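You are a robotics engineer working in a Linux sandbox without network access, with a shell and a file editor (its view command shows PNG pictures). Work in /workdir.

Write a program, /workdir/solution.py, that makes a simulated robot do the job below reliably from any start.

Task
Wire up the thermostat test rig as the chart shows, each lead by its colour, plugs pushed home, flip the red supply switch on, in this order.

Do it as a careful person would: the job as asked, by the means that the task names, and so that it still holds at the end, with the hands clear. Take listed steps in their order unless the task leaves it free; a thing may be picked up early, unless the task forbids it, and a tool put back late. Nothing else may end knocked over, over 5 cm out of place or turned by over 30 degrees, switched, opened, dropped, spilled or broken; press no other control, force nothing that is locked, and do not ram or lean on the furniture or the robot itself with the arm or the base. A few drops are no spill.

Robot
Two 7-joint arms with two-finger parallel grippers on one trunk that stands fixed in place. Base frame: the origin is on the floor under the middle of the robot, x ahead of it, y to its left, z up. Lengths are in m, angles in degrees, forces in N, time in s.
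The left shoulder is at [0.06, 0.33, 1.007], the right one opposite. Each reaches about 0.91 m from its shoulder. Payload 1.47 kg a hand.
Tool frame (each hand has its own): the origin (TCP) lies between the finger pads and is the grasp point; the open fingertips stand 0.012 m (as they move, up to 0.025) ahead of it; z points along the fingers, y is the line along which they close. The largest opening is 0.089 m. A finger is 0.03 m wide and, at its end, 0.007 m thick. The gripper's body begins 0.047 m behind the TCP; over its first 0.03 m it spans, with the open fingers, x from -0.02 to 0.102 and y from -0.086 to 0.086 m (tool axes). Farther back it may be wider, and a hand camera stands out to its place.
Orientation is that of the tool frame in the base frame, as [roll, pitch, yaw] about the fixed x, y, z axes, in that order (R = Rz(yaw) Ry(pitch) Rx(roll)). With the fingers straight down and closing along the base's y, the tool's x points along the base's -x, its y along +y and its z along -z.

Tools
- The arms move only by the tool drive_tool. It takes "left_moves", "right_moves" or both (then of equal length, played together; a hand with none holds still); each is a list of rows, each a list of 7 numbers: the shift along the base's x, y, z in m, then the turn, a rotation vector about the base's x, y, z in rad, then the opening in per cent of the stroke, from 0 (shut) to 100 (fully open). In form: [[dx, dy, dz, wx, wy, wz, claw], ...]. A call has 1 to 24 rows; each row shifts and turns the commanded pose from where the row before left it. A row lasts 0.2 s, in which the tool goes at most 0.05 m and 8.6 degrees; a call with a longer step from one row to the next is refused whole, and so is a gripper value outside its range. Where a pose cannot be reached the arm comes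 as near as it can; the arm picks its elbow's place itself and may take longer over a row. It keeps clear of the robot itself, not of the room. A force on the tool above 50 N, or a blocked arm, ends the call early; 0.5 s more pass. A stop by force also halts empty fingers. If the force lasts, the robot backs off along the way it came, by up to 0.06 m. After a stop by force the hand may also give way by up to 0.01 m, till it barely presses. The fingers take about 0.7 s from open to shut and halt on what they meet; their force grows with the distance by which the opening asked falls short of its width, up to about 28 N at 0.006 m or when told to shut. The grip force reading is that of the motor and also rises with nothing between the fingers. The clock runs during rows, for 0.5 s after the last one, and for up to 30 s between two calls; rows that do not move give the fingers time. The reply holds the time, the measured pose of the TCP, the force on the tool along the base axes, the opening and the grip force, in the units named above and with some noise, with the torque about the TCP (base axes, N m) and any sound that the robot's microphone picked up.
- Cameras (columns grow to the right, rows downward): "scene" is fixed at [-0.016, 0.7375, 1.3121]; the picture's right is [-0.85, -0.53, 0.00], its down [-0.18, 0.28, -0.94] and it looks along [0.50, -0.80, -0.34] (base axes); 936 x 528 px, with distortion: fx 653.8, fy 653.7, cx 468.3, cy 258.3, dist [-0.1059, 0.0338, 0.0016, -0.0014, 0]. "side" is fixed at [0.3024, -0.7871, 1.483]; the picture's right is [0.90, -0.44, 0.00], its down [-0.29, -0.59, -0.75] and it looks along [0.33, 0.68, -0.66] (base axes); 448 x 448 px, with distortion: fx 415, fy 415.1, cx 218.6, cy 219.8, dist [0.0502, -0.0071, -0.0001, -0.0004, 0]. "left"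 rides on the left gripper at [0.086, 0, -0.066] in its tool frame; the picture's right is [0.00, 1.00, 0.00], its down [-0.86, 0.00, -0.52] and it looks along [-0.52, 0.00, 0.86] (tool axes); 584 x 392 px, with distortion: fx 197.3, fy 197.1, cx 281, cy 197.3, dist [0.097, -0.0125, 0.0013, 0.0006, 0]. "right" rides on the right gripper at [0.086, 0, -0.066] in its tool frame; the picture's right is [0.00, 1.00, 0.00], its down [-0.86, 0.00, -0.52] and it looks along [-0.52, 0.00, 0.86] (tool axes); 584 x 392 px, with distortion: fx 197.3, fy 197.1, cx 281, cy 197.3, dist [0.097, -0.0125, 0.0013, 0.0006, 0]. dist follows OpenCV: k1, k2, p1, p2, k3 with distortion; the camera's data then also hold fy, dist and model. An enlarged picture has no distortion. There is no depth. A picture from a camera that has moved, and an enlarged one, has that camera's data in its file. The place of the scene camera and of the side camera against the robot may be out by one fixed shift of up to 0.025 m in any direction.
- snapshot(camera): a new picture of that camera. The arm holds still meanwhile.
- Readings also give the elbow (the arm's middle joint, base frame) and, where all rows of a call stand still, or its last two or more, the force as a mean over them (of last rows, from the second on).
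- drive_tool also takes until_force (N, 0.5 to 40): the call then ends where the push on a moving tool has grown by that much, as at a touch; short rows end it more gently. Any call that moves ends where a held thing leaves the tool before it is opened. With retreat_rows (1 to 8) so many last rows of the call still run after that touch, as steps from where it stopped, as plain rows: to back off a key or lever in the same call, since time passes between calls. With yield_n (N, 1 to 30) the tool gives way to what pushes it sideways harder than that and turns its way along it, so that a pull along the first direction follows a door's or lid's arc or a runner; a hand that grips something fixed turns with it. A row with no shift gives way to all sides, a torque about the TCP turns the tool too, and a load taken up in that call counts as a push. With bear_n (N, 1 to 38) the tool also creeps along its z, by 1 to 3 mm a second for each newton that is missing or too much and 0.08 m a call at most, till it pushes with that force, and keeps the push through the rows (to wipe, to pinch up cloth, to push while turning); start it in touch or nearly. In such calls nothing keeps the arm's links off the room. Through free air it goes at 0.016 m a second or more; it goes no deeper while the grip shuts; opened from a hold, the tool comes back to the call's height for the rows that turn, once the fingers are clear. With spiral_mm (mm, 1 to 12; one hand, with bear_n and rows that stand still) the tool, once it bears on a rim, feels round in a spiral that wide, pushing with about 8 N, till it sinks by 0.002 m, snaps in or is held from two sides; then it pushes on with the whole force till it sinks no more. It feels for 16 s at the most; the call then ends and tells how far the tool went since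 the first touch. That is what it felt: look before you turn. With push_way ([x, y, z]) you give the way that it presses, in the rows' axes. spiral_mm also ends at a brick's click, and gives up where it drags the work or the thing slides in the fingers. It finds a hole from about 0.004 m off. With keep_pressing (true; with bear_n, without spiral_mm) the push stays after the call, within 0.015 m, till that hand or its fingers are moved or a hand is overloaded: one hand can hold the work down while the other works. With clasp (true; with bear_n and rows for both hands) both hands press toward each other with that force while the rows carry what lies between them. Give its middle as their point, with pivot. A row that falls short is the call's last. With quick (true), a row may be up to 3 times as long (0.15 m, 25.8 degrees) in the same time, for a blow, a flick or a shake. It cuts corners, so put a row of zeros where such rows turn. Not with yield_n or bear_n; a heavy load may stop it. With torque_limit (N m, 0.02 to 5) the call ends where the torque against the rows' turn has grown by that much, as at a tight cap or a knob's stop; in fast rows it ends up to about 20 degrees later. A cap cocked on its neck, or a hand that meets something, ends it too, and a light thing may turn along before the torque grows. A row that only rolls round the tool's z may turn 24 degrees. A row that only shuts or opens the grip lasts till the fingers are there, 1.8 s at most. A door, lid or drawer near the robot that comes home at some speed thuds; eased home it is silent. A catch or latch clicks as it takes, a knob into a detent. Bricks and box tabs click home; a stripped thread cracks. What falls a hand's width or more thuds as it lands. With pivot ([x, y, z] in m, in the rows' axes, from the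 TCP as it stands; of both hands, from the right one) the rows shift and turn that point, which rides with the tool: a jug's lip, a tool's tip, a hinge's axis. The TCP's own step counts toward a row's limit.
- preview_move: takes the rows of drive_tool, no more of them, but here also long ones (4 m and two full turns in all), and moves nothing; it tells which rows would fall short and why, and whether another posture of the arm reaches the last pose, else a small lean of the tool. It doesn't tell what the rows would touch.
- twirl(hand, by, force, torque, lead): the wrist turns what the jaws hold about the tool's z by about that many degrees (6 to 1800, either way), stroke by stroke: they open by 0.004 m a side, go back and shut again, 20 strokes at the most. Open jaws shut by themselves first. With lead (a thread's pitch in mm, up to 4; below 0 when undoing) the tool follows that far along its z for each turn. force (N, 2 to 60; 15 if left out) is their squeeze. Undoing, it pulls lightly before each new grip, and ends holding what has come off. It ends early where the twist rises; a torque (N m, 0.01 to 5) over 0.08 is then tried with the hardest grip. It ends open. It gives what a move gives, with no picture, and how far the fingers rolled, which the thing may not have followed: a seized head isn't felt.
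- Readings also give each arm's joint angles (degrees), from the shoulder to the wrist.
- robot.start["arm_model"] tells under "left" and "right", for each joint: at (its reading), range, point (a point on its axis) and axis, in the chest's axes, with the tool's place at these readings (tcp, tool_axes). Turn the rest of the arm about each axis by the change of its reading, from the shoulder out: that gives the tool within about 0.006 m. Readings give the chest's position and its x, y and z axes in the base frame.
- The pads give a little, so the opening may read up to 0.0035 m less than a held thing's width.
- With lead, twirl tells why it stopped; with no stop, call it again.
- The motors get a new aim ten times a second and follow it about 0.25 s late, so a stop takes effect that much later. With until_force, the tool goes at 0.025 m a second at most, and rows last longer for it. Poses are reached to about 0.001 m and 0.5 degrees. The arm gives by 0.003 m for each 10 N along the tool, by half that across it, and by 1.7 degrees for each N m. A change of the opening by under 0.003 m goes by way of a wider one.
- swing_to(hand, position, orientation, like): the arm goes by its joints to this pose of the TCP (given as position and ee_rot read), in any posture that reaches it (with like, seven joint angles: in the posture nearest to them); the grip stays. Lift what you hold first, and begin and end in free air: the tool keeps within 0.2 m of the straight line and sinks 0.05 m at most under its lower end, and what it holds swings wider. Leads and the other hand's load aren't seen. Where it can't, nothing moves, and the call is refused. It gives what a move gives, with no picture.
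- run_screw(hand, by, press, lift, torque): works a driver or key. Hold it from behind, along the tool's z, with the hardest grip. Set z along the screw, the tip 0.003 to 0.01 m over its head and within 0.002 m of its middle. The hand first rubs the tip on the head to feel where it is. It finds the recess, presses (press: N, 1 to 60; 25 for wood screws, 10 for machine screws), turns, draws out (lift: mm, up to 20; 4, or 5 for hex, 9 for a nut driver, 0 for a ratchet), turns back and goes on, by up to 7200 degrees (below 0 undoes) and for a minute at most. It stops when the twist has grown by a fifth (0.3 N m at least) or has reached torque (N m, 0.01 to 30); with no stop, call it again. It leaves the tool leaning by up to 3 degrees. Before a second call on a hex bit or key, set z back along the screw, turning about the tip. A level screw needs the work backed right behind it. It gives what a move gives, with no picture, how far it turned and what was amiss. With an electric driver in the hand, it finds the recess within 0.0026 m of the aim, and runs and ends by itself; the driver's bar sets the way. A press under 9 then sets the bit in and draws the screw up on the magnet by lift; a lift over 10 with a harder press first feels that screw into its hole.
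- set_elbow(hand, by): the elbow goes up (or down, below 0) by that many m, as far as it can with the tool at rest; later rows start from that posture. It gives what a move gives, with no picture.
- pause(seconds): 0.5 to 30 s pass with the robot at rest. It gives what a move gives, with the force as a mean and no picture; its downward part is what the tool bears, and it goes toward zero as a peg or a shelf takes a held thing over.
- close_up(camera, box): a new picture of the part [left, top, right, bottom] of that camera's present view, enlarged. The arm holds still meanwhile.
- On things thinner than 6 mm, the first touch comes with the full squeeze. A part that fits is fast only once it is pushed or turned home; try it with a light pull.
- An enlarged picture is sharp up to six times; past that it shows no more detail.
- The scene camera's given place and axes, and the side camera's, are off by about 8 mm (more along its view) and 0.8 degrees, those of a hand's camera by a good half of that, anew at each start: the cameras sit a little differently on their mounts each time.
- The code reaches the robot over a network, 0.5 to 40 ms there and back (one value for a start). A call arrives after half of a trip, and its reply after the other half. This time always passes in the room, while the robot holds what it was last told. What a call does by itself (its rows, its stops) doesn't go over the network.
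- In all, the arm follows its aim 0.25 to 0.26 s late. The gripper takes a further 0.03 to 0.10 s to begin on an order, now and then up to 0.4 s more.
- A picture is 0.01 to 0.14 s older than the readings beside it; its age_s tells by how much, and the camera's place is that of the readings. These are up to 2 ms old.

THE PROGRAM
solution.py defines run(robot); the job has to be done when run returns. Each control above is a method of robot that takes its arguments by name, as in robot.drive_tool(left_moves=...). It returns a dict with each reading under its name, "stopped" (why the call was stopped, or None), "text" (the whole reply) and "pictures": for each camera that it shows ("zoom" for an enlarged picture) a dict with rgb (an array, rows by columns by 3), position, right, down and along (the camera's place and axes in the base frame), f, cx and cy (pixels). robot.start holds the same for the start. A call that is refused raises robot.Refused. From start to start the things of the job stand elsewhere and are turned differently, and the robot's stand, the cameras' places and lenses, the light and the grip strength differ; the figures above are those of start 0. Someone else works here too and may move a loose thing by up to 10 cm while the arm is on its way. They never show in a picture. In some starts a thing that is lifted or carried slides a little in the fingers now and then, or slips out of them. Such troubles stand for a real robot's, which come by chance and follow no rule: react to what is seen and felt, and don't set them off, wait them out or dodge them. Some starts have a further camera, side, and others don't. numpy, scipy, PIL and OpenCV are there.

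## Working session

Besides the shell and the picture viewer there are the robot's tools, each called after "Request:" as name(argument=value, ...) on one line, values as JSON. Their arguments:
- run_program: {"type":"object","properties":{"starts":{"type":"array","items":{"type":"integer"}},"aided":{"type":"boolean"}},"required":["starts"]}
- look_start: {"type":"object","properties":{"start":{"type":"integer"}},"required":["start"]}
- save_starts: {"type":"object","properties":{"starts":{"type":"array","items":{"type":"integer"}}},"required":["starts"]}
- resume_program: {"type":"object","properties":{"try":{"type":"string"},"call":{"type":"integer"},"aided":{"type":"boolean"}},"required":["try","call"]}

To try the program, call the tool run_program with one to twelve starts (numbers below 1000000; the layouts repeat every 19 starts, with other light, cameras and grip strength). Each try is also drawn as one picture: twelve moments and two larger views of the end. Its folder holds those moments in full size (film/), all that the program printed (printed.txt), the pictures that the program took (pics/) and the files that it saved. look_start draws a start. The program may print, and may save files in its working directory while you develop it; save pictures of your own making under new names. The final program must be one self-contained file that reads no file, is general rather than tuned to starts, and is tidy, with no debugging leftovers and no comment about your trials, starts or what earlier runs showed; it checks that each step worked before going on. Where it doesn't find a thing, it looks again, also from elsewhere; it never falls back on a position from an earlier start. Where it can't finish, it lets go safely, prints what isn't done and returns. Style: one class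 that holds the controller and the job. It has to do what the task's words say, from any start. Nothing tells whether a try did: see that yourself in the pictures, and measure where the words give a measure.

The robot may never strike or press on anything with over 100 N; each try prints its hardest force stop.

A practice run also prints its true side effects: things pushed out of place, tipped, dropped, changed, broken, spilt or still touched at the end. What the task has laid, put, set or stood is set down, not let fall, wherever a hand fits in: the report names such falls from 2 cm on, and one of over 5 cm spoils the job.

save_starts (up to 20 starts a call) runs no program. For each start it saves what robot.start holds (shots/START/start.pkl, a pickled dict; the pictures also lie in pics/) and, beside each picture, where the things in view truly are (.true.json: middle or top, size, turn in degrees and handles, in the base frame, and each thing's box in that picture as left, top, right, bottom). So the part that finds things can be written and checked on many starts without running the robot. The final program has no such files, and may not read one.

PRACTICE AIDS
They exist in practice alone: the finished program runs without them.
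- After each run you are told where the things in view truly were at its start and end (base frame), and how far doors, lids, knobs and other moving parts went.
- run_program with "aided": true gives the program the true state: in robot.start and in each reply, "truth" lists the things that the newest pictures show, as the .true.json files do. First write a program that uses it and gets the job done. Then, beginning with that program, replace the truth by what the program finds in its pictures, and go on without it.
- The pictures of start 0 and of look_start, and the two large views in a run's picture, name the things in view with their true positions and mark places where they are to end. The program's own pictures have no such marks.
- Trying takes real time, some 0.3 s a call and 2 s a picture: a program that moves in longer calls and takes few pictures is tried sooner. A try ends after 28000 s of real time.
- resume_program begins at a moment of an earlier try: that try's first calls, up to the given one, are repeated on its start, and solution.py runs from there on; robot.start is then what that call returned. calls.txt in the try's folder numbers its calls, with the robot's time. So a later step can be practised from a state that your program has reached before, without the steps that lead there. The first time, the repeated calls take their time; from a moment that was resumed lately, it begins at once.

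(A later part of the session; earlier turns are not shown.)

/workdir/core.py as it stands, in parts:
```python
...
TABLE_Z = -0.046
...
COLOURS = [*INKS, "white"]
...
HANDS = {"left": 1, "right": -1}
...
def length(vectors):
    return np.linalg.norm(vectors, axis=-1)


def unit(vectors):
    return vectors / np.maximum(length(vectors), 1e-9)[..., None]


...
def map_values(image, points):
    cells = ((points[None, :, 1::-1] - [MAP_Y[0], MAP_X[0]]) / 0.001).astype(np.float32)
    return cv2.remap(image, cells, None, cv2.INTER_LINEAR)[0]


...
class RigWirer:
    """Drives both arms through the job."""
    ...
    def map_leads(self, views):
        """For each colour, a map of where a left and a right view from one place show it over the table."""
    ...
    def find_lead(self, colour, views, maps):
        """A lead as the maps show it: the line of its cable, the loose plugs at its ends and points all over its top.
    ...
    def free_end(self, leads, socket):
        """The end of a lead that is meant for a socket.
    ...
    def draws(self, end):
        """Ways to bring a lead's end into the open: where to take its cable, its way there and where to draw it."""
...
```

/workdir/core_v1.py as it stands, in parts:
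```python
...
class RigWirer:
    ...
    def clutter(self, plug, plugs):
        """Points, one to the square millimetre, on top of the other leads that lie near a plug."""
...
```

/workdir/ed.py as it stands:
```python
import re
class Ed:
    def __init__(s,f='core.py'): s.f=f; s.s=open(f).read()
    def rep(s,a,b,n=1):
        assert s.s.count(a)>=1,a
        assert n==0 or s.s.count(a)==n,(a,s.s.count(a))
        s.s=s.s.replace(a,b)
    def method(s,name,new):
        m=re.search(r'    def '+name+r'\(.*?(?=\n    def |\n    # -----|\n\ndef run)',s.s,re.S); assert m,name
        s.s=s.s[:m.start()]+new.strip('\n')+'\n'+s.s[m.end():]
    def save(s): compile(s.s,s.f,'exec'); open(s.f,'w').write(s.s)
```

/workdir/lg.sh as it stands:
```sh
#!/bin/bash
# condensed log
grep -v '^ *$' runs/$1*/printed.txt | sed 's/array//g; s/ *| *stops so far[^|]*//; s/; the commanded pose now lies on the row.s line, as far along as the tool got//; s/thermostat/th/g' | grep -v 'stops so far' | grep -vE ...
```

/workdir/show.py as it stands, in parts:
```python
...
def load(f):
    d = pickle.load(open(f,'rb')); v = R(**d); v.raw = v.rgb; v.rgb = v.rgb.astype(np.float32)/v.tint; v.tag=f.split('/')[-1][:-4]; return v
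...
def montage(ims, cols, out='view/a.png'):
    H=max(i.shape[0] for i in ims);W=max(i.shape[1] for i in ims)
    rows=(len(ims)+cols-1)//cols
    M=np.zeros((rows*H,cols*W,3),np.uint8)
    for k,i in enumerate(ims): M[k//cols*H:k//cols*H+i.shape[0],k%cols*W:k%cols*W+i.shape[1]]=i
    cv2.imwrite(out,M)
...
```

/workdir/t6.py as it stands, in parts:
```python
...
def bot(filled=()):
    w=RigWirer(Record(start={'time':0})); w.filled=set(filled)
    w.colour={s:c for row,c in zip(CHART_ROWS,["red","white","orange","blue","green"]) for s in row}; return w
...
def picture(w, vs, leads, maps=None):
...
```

View /workdir/view/a.png

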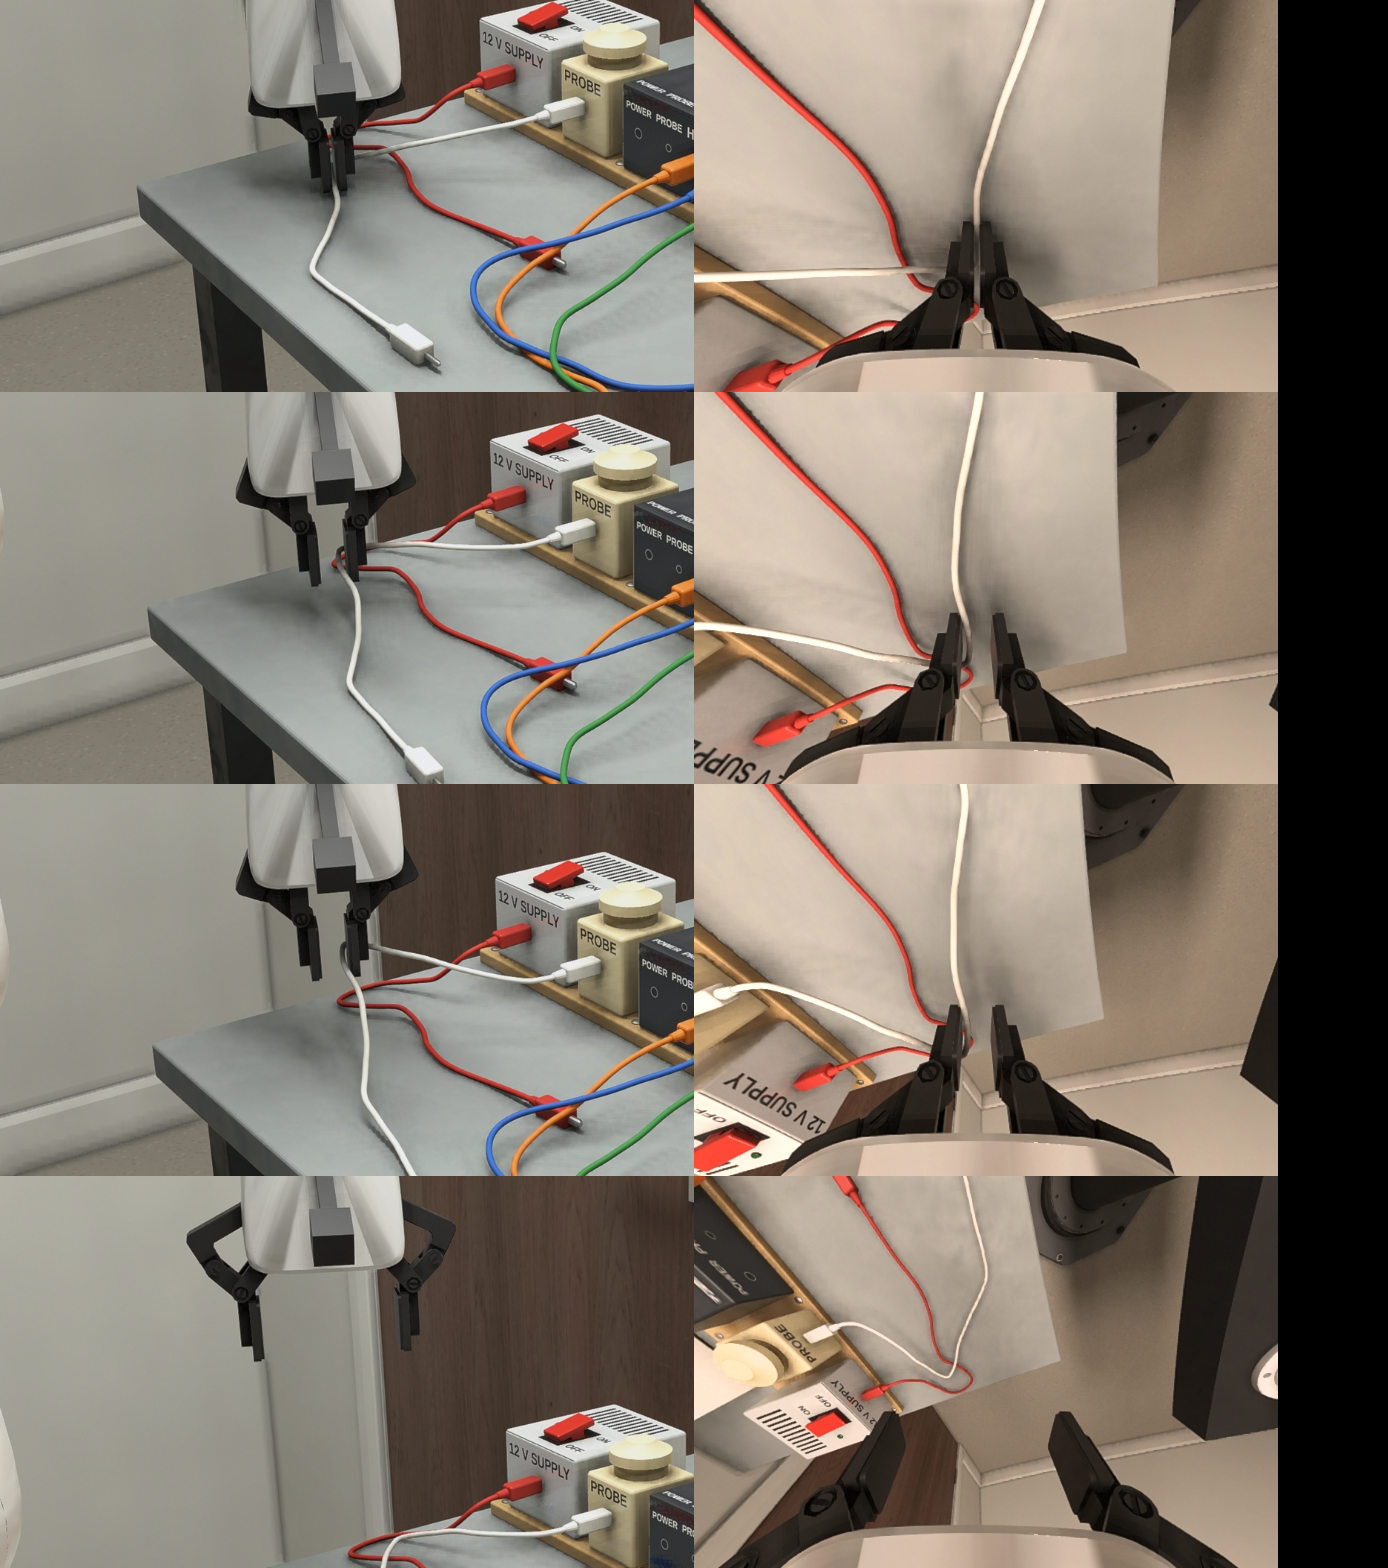

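```bash
cd /workdir && cat t6.py | head -60; cat t12.py; cat > t13.py <<'EOF'
import sys
from t6 import *
from core import *
def leads_of(run,n):
    f=sorted(glob.glob(f'runs/{run}*/v{n:03d}_*.pkl'))[0]; g=sorted(glob.glob(f'runs/{run}*/v{n+1:03d}_*.pkl'))[0]
    vs=[load(f),load(g)]; w=bot(vs[0].filled); w.tint={h:vs[0].tint for h in HANDS}
    maps=w.map_leads(vs); return w,vs,maps,{c:w.find_lead(c,vs,maps) for c in COLOURS}
if __name__=='__main__':
    w,vs,maps,L=leads_of(sys.argv[1],int(sys.argv[2])); a=L[sys.argv[3]]
    np.set_printoptions(precision=2,suppress=True,linewidth=200)
    print('median shown',np.median(a.shown), 'arc', length(np.diff(a.line,axis=0)).sum())
    for c,o in L.items():
        if o is a or o.line is None: continue
        ap,ne=cKDTree(o.track).query(a.track); k=np.flatnonzero(ap<0.0045)
        if len(k): print(c,k,'\n apart',ap[k]*1e3,'\n own',a.shown[k],'\n other',o.shown[ne[k]], '\n other here',map_values(maps[c],a.track[k]))
EOF
python3 t13.py 013_start30 55 white
```

```text
import cv2, numpy as np, core, time, sys, glob, pickle
from core import *
from show import load, montage
COL={'red':(0,0,160),'orange':(0,90,160),'green':(0,110,0),'blue':(160,40,0),'white':(160,0,160)}
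def bot(filled=()):
    w=RigWirer(Record(start={'time':0})); w.filled=set(filled)
    w.colour={s:c for row,c in zip(CHART_ROWS,["red","white","orange","blue","green"]) for s in row}; return w
def px(p): return (int(round((MAP_Y[-1]-p[1])*1000)), int(round((MAP_X[-1]-p[0])*1000)))
def picture(w, vs, leads, maps=None):
    G=grid(MAP_X,MAP_Y,[LYING_Z]); rg=[sample(v,v.raw.astype(np.float32),G) for v in vs]
    rgb=np.nan_to_num(np.where((MAP_Y>vs[0].eye[1])[None,:,None],rg[0],rg[1]))
    im=np.ascontiguousarray(np.clip(rgb,0,255).astype(np.uint8)[::-1,::-1,::-1])
    for c,l in leads.items():
        if l.line is not None:
            for i,p in enumerate(l.line[::2]): cv2.circle(im,px(p),0,COL[c],-1)
            for o in leads.values():
                if o is not l and o.line is not None:
                    for p in l.track[w.passes_under(l,o)]: cv2.circle(im,px(p),4,COL[c],1)
        for p in filter(None,l.plugs):
            cv2.arrowedLine(im,px(p.centre),px(p.centre+0.03*p.axes[:,0]),(0,0,0),1,tipLength=0.2)
    return im
if __name__=='__main__':
    ims=[]
    for r,a,b,f in (('008_start10','v016_run','v017_run',()),('008_start10','v026_run','v027_run',['thermostat ALARM']),('008_start13','v026_run','v027_run',['thermostat ALARM'])):
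        w=bot(f); vs=[load(f'runs/{r}/{n}.pkl') for n in (a,b)]
        w.tint={h:vs[0].tint for h in HANDS}; vs[0]=w.balance(vs[0]); vs[1].rgb=vs[1].raw/w.tint[vs[0].hand]; print(w.tint[vs[0].hand])
        t=time.time(); maps=w.map_leads(vs); leads={c:w.find_lead(c,vs,maps) for c in COLOURS}; print('time',time.time()-t, [w.shows_plug(vs,s) for s in SOCKET_Y])
        for c,l in leads.items(): print(c,len(l.line)*2,[(np.round(p.centre[:2]*1e3),round(p.heading),round(p.score,2),round(p.support,2)) for p in l.plugs])
        im=picture(w,vs,leads)
        for s in ('thermostat POWER','thermostat PROBE'):
            e=w.free_end(leads,s); t=time.time(); d=w.draws(e); g=w.grips(e.plug); print(s,e.snare,len(d),d[:1],time.time()-t, g[0].hindrance)
            cv2.arrowedLine(im,px(d[0][0]),px(d[0][2]),(255,0,255),1,tipLength=0.05)
        ims+= [im, np.clip(np.dstack([maps['blue']+maps['white'],maps['green']+maps['white']+0.5*maps['orange'],maps['red']+maps['orange']+maps['white']])*255,0,255).astype(np.uint8)[::-1,::-1]]
    montage(ims,2)
    for r in ('008_start10','008_start13'): print(bot().chart_colours(load(f'runs/{r}/v015_run.pkl')), [bot().lamp_lit(load(f'runs/{r}/{n}_run.pkl')) for n in ('v028','v029')])
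# re-run the lead finder on all saved surveys of some runs
import sys, os
from t6 import *
from multiprocessing import Pool
def pairs(run):
    for d in sorted(glob.glob(f'runs/{run}*')):
        fs=sorted(glob.glob(d+'/v*survey.pkl'))
        yield from zip(fs[::2],fs[1::2])
def one(fg):
    vs=[load(f) for f in fg]; w=bot(vs[0].filled); t=time.time()
    maps=w.map_leads(vs); leads={c:w.find_lead(c,vs,maps) for c in COLOURS}
    tag=fg[0].split('/')[1]+' '+vs[0].tag[:4]
    im=picture(w,vs,leads); cv2.putText(im,tag,(4,14),0,0.5,(0,0,0),1); cv2.imwrite('view/m_'+tag.replace(' ','_')+'.png',im)
    odd=[]
    for c,l in leads.items():
        if l.line is None: odd.append(c+' none'); continue
        n=sum(p is not None for p in l.plugs)+len(l.sockets)
        far=l.plugs[1] is not None and length(l.plugs[1].centre-l.track[-1])>0.015
        if n<2 or far or (l.shown<0.4).mean()>0.2: odd.append(f'{c} ends {n} far {far} L{2*len(l.line)} unseen {(l.shown<0.4).mean():.2f}')
    return tag,odd,time.time()-t
if __name__=='__main__':
    P=[p for r in sys.argv[2:] for p in list(pairs(r))[:int(sys.argv[1])]]
    with Pool(2) as pool: R=pool.map(one,P)
    print(len(R),'surveys, mean time',np.mean([r[2] for r in R]))
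    for tag,odd,t in R:
        if odd: print(tag,odd)
median shown 1.0 arc 0.41717798160535
red [48 49 50 51] 
 apart [2.84 1.   1.39 3.3 ] 
 own [1.   1.   0.99 1.  ] 
 other [0. 0. 0. 0.] 
 other here [0. 0. 0. 0.]
blue [112 113 114 115 116 117 118 131 132 133 134 135 136 137 138 139 140 141 142] 
 apart [3.17 1.84 0.32 1.09 2.32 3.37 4.19 4.3  3.84 3.35 2.83 2.28 1.69 1.1  0.84 1.25 1.9  2.81 3.82] 
 own [1.   0.   0.   0.   0.35 1.   1.   0.99 1.   0.91 0.38 0.45 0.   0.   0.   0.   0.   0.53 0.99] 
 other [1. 1. 1. 1. 1. 1. 1. 1. 1. 1. 1. 1. 1. 1. 1. 1. 1. 1. 1.] 
 other here [0.   0.74 1.   0.92 0.21 0.   0.   0.   0.   0.   0.21 0.46 0.83 1.   1.   0.9  0.5  0.1  0.  ]
```

```bash
cd /workdir && for s in 20 21 22 23 24 25 26 27 28 31 33; do echo "== $s"; ./lg.sh 013_start$s 'mouth|chart|grips|plan to|check_hold|_seating|survey|_examine|closed True|push |is home|FORCE|cable shift|snare 0.0 |taking|rig' 170; done | cut -c1-170
```

```text
== 20
    end for th POWER snare 0.154 [] plug (([-103.6, -170.7]), 1.28, 1.0)
    draws 12 [(([-90.1,  19.2]), 89, ([-129.4,  245.2])), (([-93.1,  39. ]), 101, ([-147.5,  265. ]))]
[ 233.8 s] drawing the red lead into the open with the left hand
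    lower from [-128.4  243.8   20.5] w 0.0032 F [-0.4, 0.7, -0.3]
[ 568.6 s] the supply is switched on
RESULT home 10 switch True tries [1, 1, 1, 1, 2, 1, 1, 1, 1, 1] pics 89
== 21
[ 135.4 s] laying the blue plug down for a new grip
    lower from [-89.6 -35.8  28.6] w 0.0128 F [0.0, 0.1, -0.1]
    end for th POWER snare 0.102 ['HEATER'] plug (([-161.7, -159.4]), 1.28, 0.99)
    end for th POWER snare 0.098 [] plug (([-162.2, -148.8]), 1.36, 0.96)
    draws 18 [(([-152.5,  -18.7]), 74, ([-183.8,  185.7])), (([-130.1,   57.2]), 98, ([-93.1, 265. ]))]
[ 329.8 s] drawing the red lead into the open with the left hand
    lower from [-185.2  185.5   19.5] w 0.0025 F [0.0, 0.3, -0.4]
    end for th PROBE snare 0.03 ['ALARM'] plug (([-230.1, -220. ]), 1.32, 0.82)
    end for th PROBE snare 0.086 [] plug (([-221.4, -219.2]), 1.32, 0.77)
    draws 19 [(([-129.9,  -33.7]), 84, ([-220. ,  225.3])), (([-131.9,  -43.6]), 78, ([-220. ,  225.3]))]
[ 493.1 s] drawing the white lead into the open with the left hand
[ 516.1 s] the lead is caught
    lower from [-217.8  185.4   19.3] w 0.0024 F [0.2, -0.9, -0.6]
    draws 24 [(([-200.1,   78.2]), 122, ([-220. ,  106.4])), (([-189.7,   60.9]), 119, ([-220. ,   86.6]))]
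[ 533.5 s] drawing the white lead into the open with the left hand
    lower from [-219.9  106.5   20.4] w 0.0036 F [0.3, -0.2, -0.4]
[ 566.0 s] the white plug is not where it was
    draws 24 [(([-203.8,   70.5]), 118, ([-201.9,  106.4])), (([-213.1,   88.5]), 117, ([-220. ,  126.2]))]
[ 583.6 s] drawing the white lead into the open with the left hand
    lower from [-201.4  107.    19.7] w 0.0032 F [-0.3, -0.2, 0.0]
    end for FAN snare 0.054 [] plug (([ -22.3, -354.6]), 1.36, 0.92)
    draws 22 [(([-120.9, -184.7]), 119, ([-220. ,  -52.2])), (([-104.9, -210.4]), 119, ([-201.9,  -91.9]))]
    lower from [-219.6  -52.4   19.5] w 0.0032 F [1.9, -0.5, -0.1]
      >> 746.7 switch_on heard: click
[ 749.4 s] the supply is switched on
RESULT home 10 switch True tries [1, 2, 1, 1, 2, 1, 5, 1, 2, 1] pics 111
== 22
[ 116.0 s] the fingers shut on 0.0 mm, which is not a plug alone
[ 162.0 s] laying the blue plug down for a new grip
    lower from [-88.1 -34.5  29.1] w 0.0135 F [-0.8, -0.3, -0.7]
    end for th POWER snare 0.058 [] plug (([-143.5, -153.8]), 1.35, 0.84)
    draws 22 [(([-154.9,  -63.9]), 96, ([-183.8,  146. ])), (([-155.8,  -43.8]), 88, ([-183.8,  165.9]))]
[ 320.7 s] drawing the red lead into the open with the left hand
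    lower from [-185.6  144.7   19.4] w 0.0027 F [0.5, 0.2, -0.1]
      >> 653.1 switch_on heard: click
[ 655.7 s] the supply is switched on
RESULT home 10 switch True tries [1, 4, 1, 1, 2, 1, 1, 1, 1, 1] pics 103
== 23
    end for th POWER snare 0.164 [] plug (([-148.2, -161.4]), 1.28, 0.9)
    draws 11 [(([-114.1,   42.8]), 89, ([-75., 265.])), (([-115.4,   22.8]), 78, ([-75. , 245.2]))]
[ 237.3 s] drawing the red lead into the open with the left hand
    lower from [-75.7 267.4  18.9] w 0.0028 F [-0.4, -0.1, 0.4]
    draws 25 [(([-199.1,  -15.4]), 88, ([-111.2,  185.7])), (([-198.6,   -5.3]), 83, ([-147.5,  106.4]))]
[ 446.4 s] drawing the blue lead into the open with the left hand
    lower from [-199.9  -15.7  -17.4] w 0.0 F [0.1, 0.1, -0.5]
      >> 579.9 switch_on heard: click
[ 582.5 s] the supply is switched on
RESULT home 10 switch True tries [1, 1, 1, 1, 2, 1, 1, 1, 2, 1] pics 92
== 24
[ 214.8 s] laying the red plug down for a new grip
    lower from [-91.6 221.7  32.2] w 0.0131 F [-0.2, 0.0, 0.1]
    end for th POWER snare 0.158 [] plug (([ -83.5, -146.3]), 1.37, 0.96)
    draws 12 [(([-113.5,   37.4]), 96, ([-75. , 245.2])), (([-119.1,   56.6]), 110, ([-75., 265.]))]
[ 277.8 s] drawing the red lead into the open with the left hand
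    lower from [-74.3 244.4  21.4] w 0.0037 F [-0.4, 0.0, -0.3]
[ 536.0 s] the fingers shut on 0.0 mm, which is not a plug alone
    draws 17 [(([ -34.8, -256.1]), 120, ([-183.8, -250.5])), (([ -60.9, -191.2]), 115, ([-220. ,  -91.9]))]
    lower from [-219.7  -92.5   21.4] w 0.0035 F [-0.8, -1.1, -0.5]
    draws 24 [(([-213.4, -115.7]), 109, ([-220. ,   46.9])), (([-218.6,  -96.2]), 105, ([-220. ,   66.7]))]
    lower from [-219.9   47.3   19. ] w 0.0036 F [-0.1, -0.7, 0.3]
      >> 704.5 switch_on heard: click
[ 707.1 s] the supply is switched on
RESULT home 10 switch True tries [1, 1, 1, 2, 2, 1, 1, 1, 1, 4] pics 108
== 25
    end for th POWER snare 0.124 [] plug (([-150.9, -152.3]), 1.4, 0.89)
    draws 15 [(([-143.3,   -4.1]), 67, ([-111.2,  205.5])), (([-127.4,   52.8]), 93, ([-93.1, 265. ]))]
[ 281.9 s] drawing the red lead into the open with the left hand
    lower from [-144.8   -4.6  -17. ] w 0.0 F [-0.2, 0.4, -0.3]
    end for th POWER snare 0.116 [] plug (([-153.1, -146.9]), 1.36, 0.93)
    draws 16 [(([-146.8,    4.4]), 68, ([-111.2,  205.5])), (([-138.1,   22.6]), 70, ([-111.2,  225.3]))]
[ 308.9 s] drawing the red lead into the open with the left hand
    lower from [-111.5  205.3   19.4] w 0.0038 F [-0.6, 0.7, -1.1]
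[ 464.7 s] the white plug has slid in the fingers
[ 464.7 s] laying the white plug down for a new grip
    lower from [-89.7  33.6  32.7] w 0.0126 F [0.2, -0.7, 0.0]
[ 564.9 s] something lies under the fingers
    closed False width 0.0172 off [2.3 0.6 6.9] [ 0.  -0.1  0.2] F [-2.0, 0.4, 1.6] grip 0.1
    draws 24 [(([ -93.5, -276.3]), 125, ([-111.2, -230.7])), (([-115.5, -220.9]), 105, ([-111.2, -171.2]))]
    lower from [-111.4 -229.9   19.2] w 0.0037 F [0.3, 0.2, 0.3]
      >> 708.7 switch_on heard: click
[ 711.4 s] the supply is switched on
RESULT home 10 switch True tries [1, 1, 1, 1, 3, 1, 2, 1, 3, 1] pics 105
== 26
    end for th POWER snare 0.134 [] plug (([-104.4, -142.4]), 1.4, 1.0)
    draws 14 [(([-128.2,   22.9]), 79, ([-93.1, 225.3])), (([-126.1,   43. ]), 92, ([-165.6,  245.2]))]
[ 230.9 s] drawing the red lead into the open with the left hand
    lower from [-163.8  246.5   19.6] w 0.0035 F [0.6, -0.5, -0.5]
      >> 537.7 switch_on heard: click
[ 540.3 s] the supply is switched on
RESULT home 10 switch True tries [1, 1, 1, 1, 2, 1, 1, 1, 1, 1] pics 89
== 27
    end for th POWER snare 0.19 ['HEATER', 'ALARM'] plug (([-166.1, -160.3]), 1.19, 0.97)
[ 263.7 s] laying the orange plug down for a new grip
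[ 271.5 s] the orange plug slipped out of the fingers
    end for th POWER snare 0.168 [] plug (([-161.2, -147.7]), 1.39, 1.0)
    draws 11 [(([-130.7,   40. ]), 87, ([-93.1, 245.2])), (([-133.7,   59.5]), 100, ([-93.1, 265. ]))]
[ 282.4 s] drawing the red lead into the open with the left hand
    lower from [-94.  246.6  19.4] w 0.0036 F [-1.7, -0.6, 0.3]
    draws 19 [(([-157.9,  104.4]), 108, ([-183.8,  126.2])), (([-177.4,  161.5]), 96, ([-201.9,  185.7]))]
[ 321.4 s] drawing the red lead into the open with the left hand
    lower from [-184.2  125.8   20. ] w 0.0036 F [0.2, 0.0, -0.2]
[ 520.3 s] laying the blue plug down for a new grip
    lower from [ -94.4 -223.2   31.8] w 0.0132 F [-0.7, -0.9, 0.8]
[ 584.8 s] something lies under the fingers
    closed False width 0.0175 off [ 0.7 -0.2  7.4] [-0.3  0.1  0.1] F [0.2, 1.3, 1.1] grip 0.0
    draws 26 [(([ -79.1, -188.9]), -178, ([-129.4, -171.2])), (([-129.5, -190.3]), 176, ([-165.6, -230.7]))]
    lower from [-128.8 -172.    18.8] w 0.0034 F [-0.7, -0.3, -0.1]
[ 698.1 s] the supply is switched on
RESULT home 10 switch True tries [1, 1, 1, 1, 3, 1, 1, 2, 2, 3] pics 107
== 28
    end for th POWER snare 0.086 [] plug (([-148.2, -152.6]), 1.39, 0.89)
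    draws 19 [(([-152.2,  -22.7]), 76, ([-111.2,  185.7])), (([-155.5,  -42.6]), 87, ([-111.2,  165.9]))]
[ 225.3 s] drawing the red lead into the open with the left hand
    lower from [-110.9  185.5   20.1] w 0.0032 F [0.5, -0.8, 0.7]
    draws 21 [(([-137.2,   89.4]), 112, ([-129.4,  126.2])), (([-145. ,  108.1]), 115, ([-147.5,  146. ]))]
[ 265.2 s] drawing the red lead into the open with the left hand
    lower from [-128.4  126.6   19.1] w 0.0027 F [1.1, 0.6, -0.6]
[ 467.7 s] laying the blue plug down for a new grip
    lower from [ -88.8 -222.4   36.3] w 0.0135 F [0.4, 0.2, -0.9]
      >> 581.5 switch_on heard: click
[ 584.2 s] the supply is switched on
RESULT home 10 switch True tries [1, 1, 1, 1, 3, 1, 1, 1, 2, 1] pics 96
== 31
[ 114.6 s] laying the blue plug down for a new grip
    lower from [-78.5 -32.8  30.3] w 0.0136 F [-1.1, 0.4, 0.5]
    end for th POWER snare 0.128 [] plug (([-119.4, -169.7]), 1.24, 1.0)
    draws 15 [(([-96.5,  40.3]), 100, ([-147.5,  265. ])), (([-92.9,  20.6]), 88, ([-147.5,  245.2]))]
[ 270.8 s] drawing the red lead into the open with the left hand
    lower from [-148.8  264.5   20.4] w 0.0033 F [0.3, 0.0, -0.2]
[ 403.0 s] something lies under the fingers
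    closed False width 0.0177 off [ 0.9 -2.3  5.5] [-0.2  0.1  0.1] F [-0.4, -0.6, 0.9] grip 0.2
    draws 27 [(([-220.1,  -74.5]), 66, ([-201.9,   46.9])), (([-209.2,  -57.6]), 55, ([-201.9,   66.7]))]
[ 413.7 s] drawing the white lead into the open with the left hand
    lower from [-203.6   46.5   19.1] w 0.0027 F [-0.5, 0.2, -0.1]
      >> 646.0 switch_on heard: click
[ 648.8 s] the supply is switched on
RESULT home 10 switch True tries [1, 2, 1, 1, 2, 1, 3, 1, 1, 1] pics 100
== 33
    end for th POWER snare 0.098 [] plug (([-150.3, -141.5]), 1.37, 1.0)
    draws 16 [(([-150.8,   34.9]), 75, ([-220.,  265.])), (([-148.8,   44.8]), 83, ([-220.,  265.]))]
[ 265.6 s] drawing the red lead into the open with the left hand
    lower from [-218.9  267.2   19.3] w 0.0034 F [0.5, -0.5, -0.4]
[ 297.7 s] the red plug for th POWER is not in sight
    draws 2 [(([-140. ,  305.5]), -76, ([-111.2,  126.2])), (([-136.4,  282.9]), -71, ([-75., 146.]))]
[ 303.9 s] drawing the red lead into the open with the left hand
    lower from [-109.9  128.    19.6] w 0.0038 F [1.4, 2.0, -0.2]
      >> 329.6 travel heard: pop
[ 339.6 s] there is no plug in 12 V SUPPLY
[ 391.4 s] the red plug for 12 V SUPPLY is not in sight
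    draws 15 [(([-113. ,  256.1]), -58, ([-165.6,   86.6])), (([-118.7,  264.5]), -63, ([-147.5,   86.6]))]
[ 391.4 s] drawing the red lead into the open with the left hand
    lower from [-166.3   87.7   19.1] w 0.0025 F [0.0, -0.3, 1.1]
[ 476.2 s] something lies under the fingers
    closed False width 0.0187 off [-0.1  0.9 11.1] [-0.1 -0.2  0.1] F [0.4, -0.3, 1.7] grip 0.5
    draws 31 [(([-248.8,   96.8]), -97, ([-183.8,   66.7])), (([-249.6,   86.7]), -94, ([-165.6,   66.7]))]
[ 480.7 s] drawing the white lead into the open with the left hand
    lower from [-185.1   68.1   19.8] w 0.0039 F [0.3, -0.5, 0.5]
[ 557.4 s] pressing the plug in PROBE home
    draws 19 [(([-192.5,  193.1]), -178, ([-220. ,  165.9])), (([-212.6,  193.2]), 178, ([-220. ,  245.2]))]
[ 628.9 s] drawing the orange lead into the open with the left hand
    lower from [-220.   166.3   19.2] w 0.003 F [-0.1, 0.0, 0.0]
    draws 16 [(([-245.8,  140.7]), -28, ([-220. ,   46.9])), (([-236.7,  136.6]), -14, ([-220. ,   27.1]))]
[ 658.8 s] drawing the orange lead into the open with the left hand
    lower from [-220.2   46.8   19.1] w 0.0031 F [0.0, -0.2, -0.7]
[ 755.3 s] the fingers shut on 0.0 mm, which is not a plug alone
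[ 800.5 s] laying the blue plug down for a new grip
    lower from [ -88.4 -224.7   36.4] w 0.0135 F [-0.8, 0.8, 0.8]
[ 937.6 s] the supply is switched on
RESULT home 10 switch True tries [1, 1, 1, 3, 3, 4, 1, 3, 4, 1] pics 133
```

```bash
cd /workdir && cat > e1.py <<'EOF'
from ed import Ed
e=Ed()
e.rep('''        high = end.clutter[end.clutter[:, 2] > TABLE_Z + 0.03][::8, :2]
''','''        high = end.clutter[end.clutter[:, 2] > TABLE_Z + 0.03][::8, :2]
        links, tethers = length(np.diff(line, axis=0)), line[-1, :2] - targets
''')
e.rep('''            slack = 0.002 * (len(line) - i) - length(targets - line[-1, :2])
''','''            # A cable that turns back to its socket needs room for that, or it winds round a finger.
            slack = links[i:].sum() - length(tethers) - 0.04 * np.arccos(np.clip(unit(tethers) @ unit(chord), -1, 1))
''')
e.save()
EOF
python3 e1.py; cat > t14.py <<'EOF'
import sys, re, core_v3
from t13 import *
ims=[]
for d in sorted(glob.glob('runs/013_*')):
    run=d[5:]; n=None
    for l in open(d+'/printed.txt'):
        m=re.search(r'survey v(\d+)',l)
        if m: n=int(m[1])
        m=re.search(r'end for (.*) snare',l)
        if m: sock=m[1]
        if 'drawing the' in l:
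            if not glob.glob(f'{d}/v{n:03d}_survey.pkl') or not glob.glob(f'{d}/v{n+1:03d}_survey.pkl'): n-=1
            w,vs,maps,L=leads_of(run,n); e=w.free_end(L,sock)
            if e.line is None: continue
            new=w.draws(e); old=core_v3.RigWirer.draws(w,e)
            f=lambda D:[(np.round(a*1e3).astype(int).tolist(),round(h),np.round(g*1e3).astype(int).tolist()) for a,h,g in D[:1]]
            same=f(new)==f(old)
            print(run,n,sock,round(e.snare,2),len(old),len(new),'same' if same else (f(old),f(new)))
            if not same:
                im=picture(w,vs,L); cv2.putText(im,f'{run} {n} {sock}',(4,14),0,0.5,(0,0,0),1)
                for D,c in((old,(0,0,0)),(new,(255,0,255))):
                    if D: cv2.arrowedLine(im,px(D[0][0]),px(D[0][2]),c,2,tipLength=0.05)
                ims.append(im)
montage(ims[:10],2)
EOF
python3 t14.py
```

```text
013_start20 40 thermostat POWER 0.15 12 12 same
013_start21 50 thermostat POWER 0.1 18 18 same
013_start21 71 thermostat PROBE 0.09 19 19 ([([-130, -34], 84, [-220, 225])], [([-137, -63], 74, [-129, 225])])
013_start21 74 thermostat PROBE 0.0 24 24 same
013_start21 82 thermostat PROBE 0.0 0 0 same
013_start21 92 FAN 0.05 22 22 ([([-121, -185], 119, [-220, -52])], [([-100, -219], 114, [-184, -92])])
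013_start22 53 thermostat POWER 0.06 22 22 same
013_start23 40 thermostat POWER 0.16 11 11 same
013_start23 67 FAN 0.0 25 25 ([([-199, -15], 88, [-111, 186])], [([-199, -5], 83, [-148, 27])])
013_start24 44 thermostat POWER 0.16 12 12 same
013_start24 81 ALARM 0.0 17 17 same
013_start24 84 ALARM 0.0 24 24 ([([-213, -116], 109, [-220, 47])], [([-199, -142], 135, [-129, 67])])
013_start25 41 thermostat POWER 0.12 15 15 same
013_start25 44 thermostat POWER 0.12 16 16 same
013_start25 80 FAN 0.0 24 24 same
013_start26 40 thermostat POWER 0.13 14 14 same
013_start27 44 thermostat POWER 0.17 11 11 same
013_start27 47 thermostat POWER 0.0 19 18 same
013_start27 88 ALARM 0.0 26 26 same
013_start28 40 thermostat POWER 0.09 19 19 same
013_start28 43 thermostat POWER 0.0 21 17 same
013_start30 40 thermostat POWER 0.16 11 11 same
013_start30 55 thermostat PROBE 0.18 9 9 ([([-166, 37], 67, [-148, 265])], [([-155, 54], 50, [-93, 146])])
013_start31 44 thermostat POWER 0.13 15 15 ([([-96, 40], 100, [-148, 265])], [([-93, 21], 88, [-148, 245])])
013_start31 63 thermostat PROBE 0.0 27 27 same
013_start33 40 thermostat POWER 0.1 16 16 ([([-151, 35], 75, [-220, 265])], [([-154, 25], 70, [-184, 265])])
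013_start33 43 thermostat POWER 0.0 2 2 ([([-140, 305], -76, [-111, 126])], [([-140, 305], -76, [-75, 206])])
013_start33 53 12 V SUPPLY 0.0 15 15 same
013_start33 66 PROBE 0.0 31 31 same
013_start33 83 HEATER 0.0 19 17 ([([-194, 193], -178, [-220, 166])], [([-202, 170], -19, [-220, 47])])
013_start33 86 HEATER 0.0 16 16 same
```

View /workdir/view/a.png

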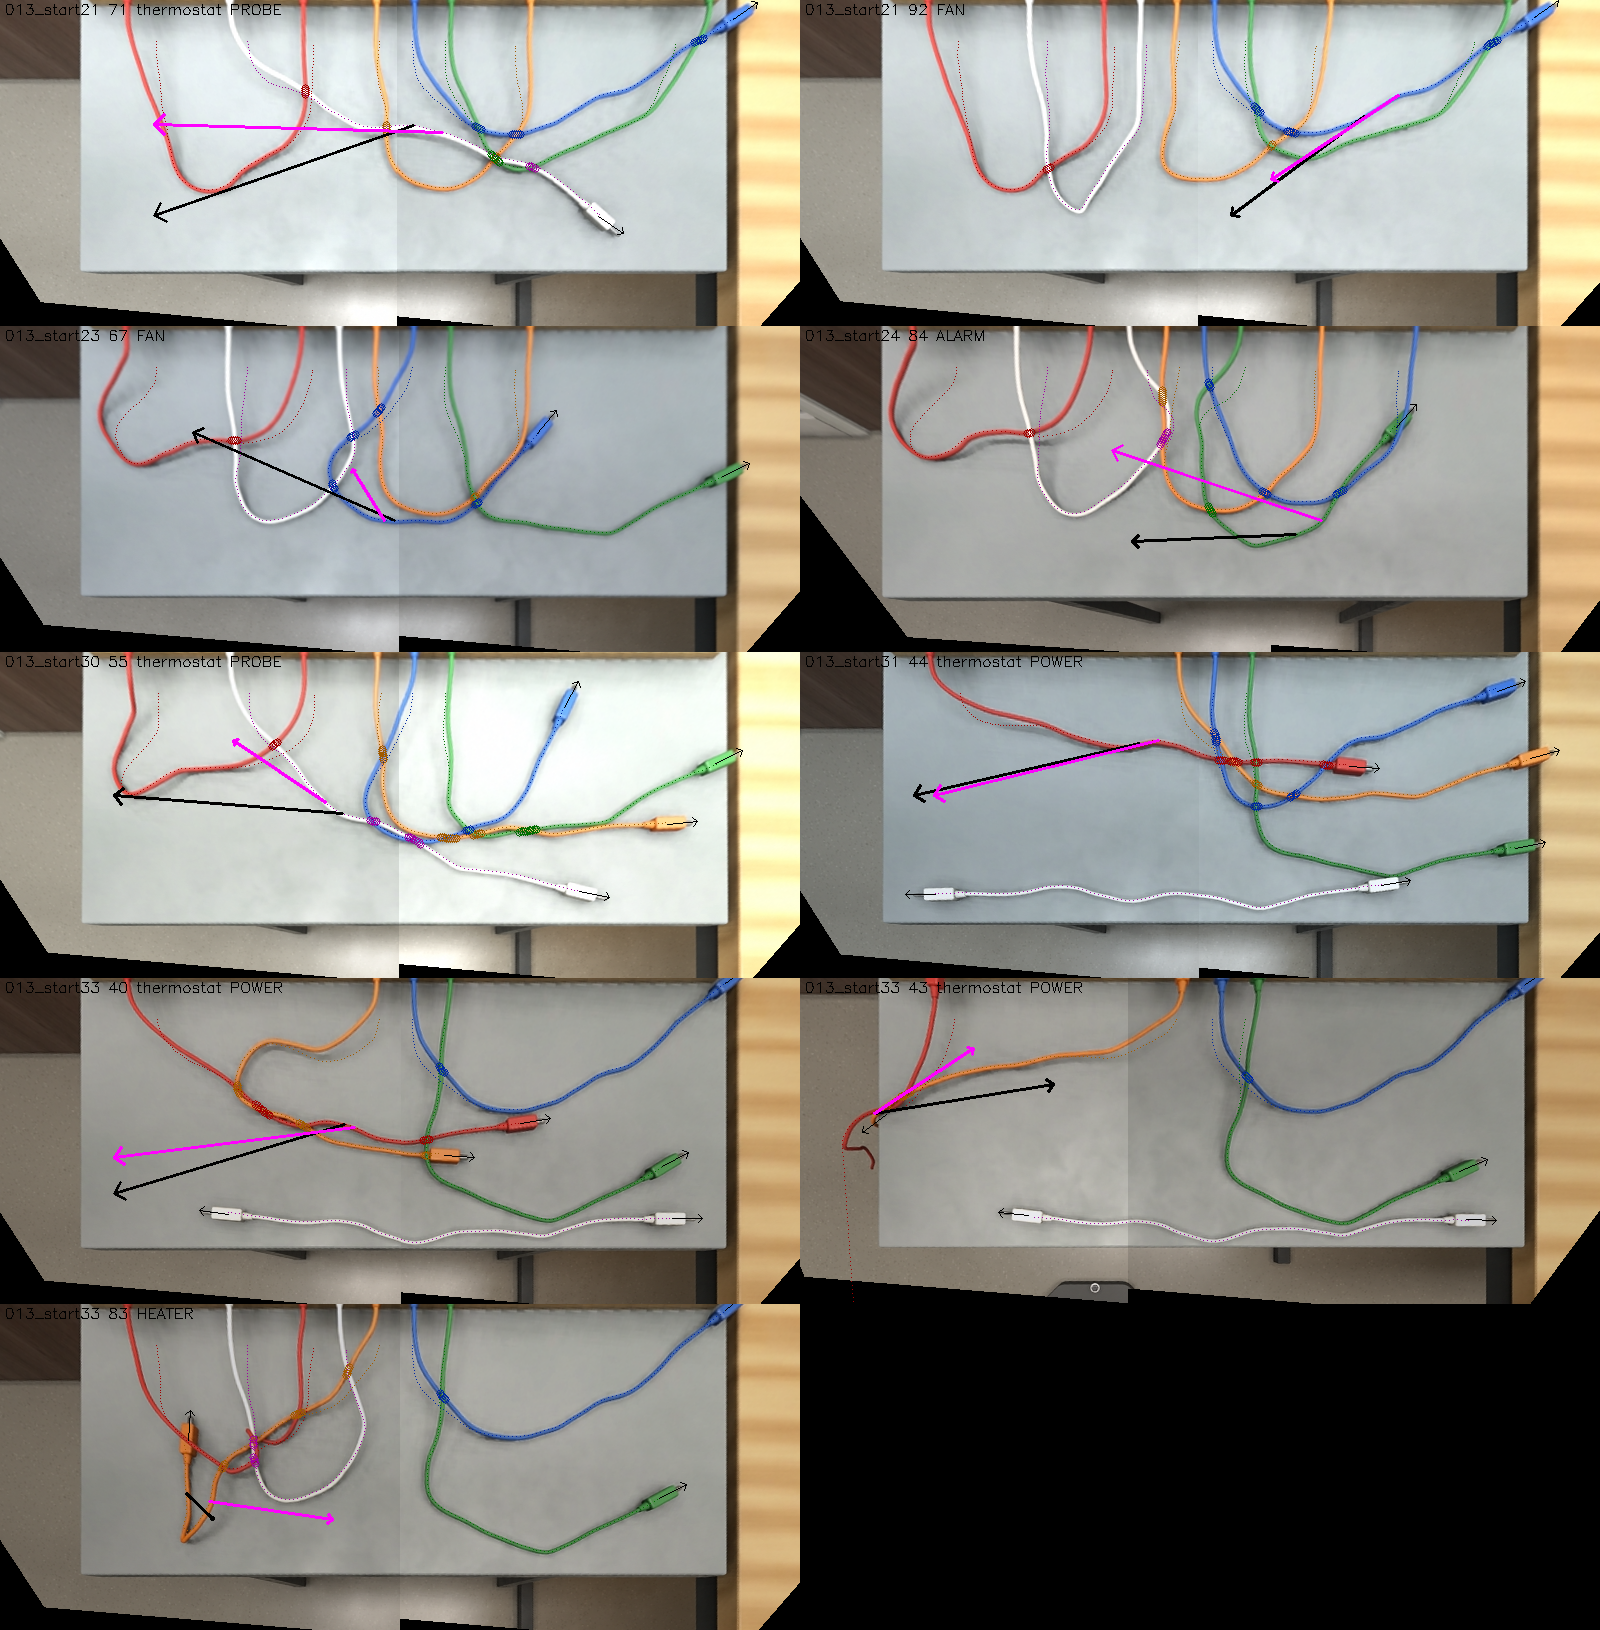

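```bash
cd /workdir && python3 -c "
import cv2
from show import montage
ims=[]
for k,(x,y) in zip(range(1,5),((445,200),(450,210),(460,200),(450,140))):
    s=cv2.imread(f'runs/014_start30/p{k}_scene.png'); print(s.shape)
    ims+= [cv2.resize(cv2.convertScaleAbs(s[max(y-120,0):y+120,x-130:x+130],alpha=1.7),None,fx=2,fy=2,interpolation=cv2.INTER_CUBIC)]
for k in (2,3,4):
    h=cv2.imread(f'runs/014_start30/p{k}_hand.png')
    ims+= [cv2.resize(cv2.convertScaleAbs(h[190:350,200:373] if k<4 else h[190:350,110:283],alpha=1.5),None,fx=3,fy=3,interpolation=cv2.INTER_CUBIC)]
montage(ims,4)"
```

```text
(526, 936, 3)
(526, 936, 3)
(526, 936, 3)
(526, 936, 3)
```

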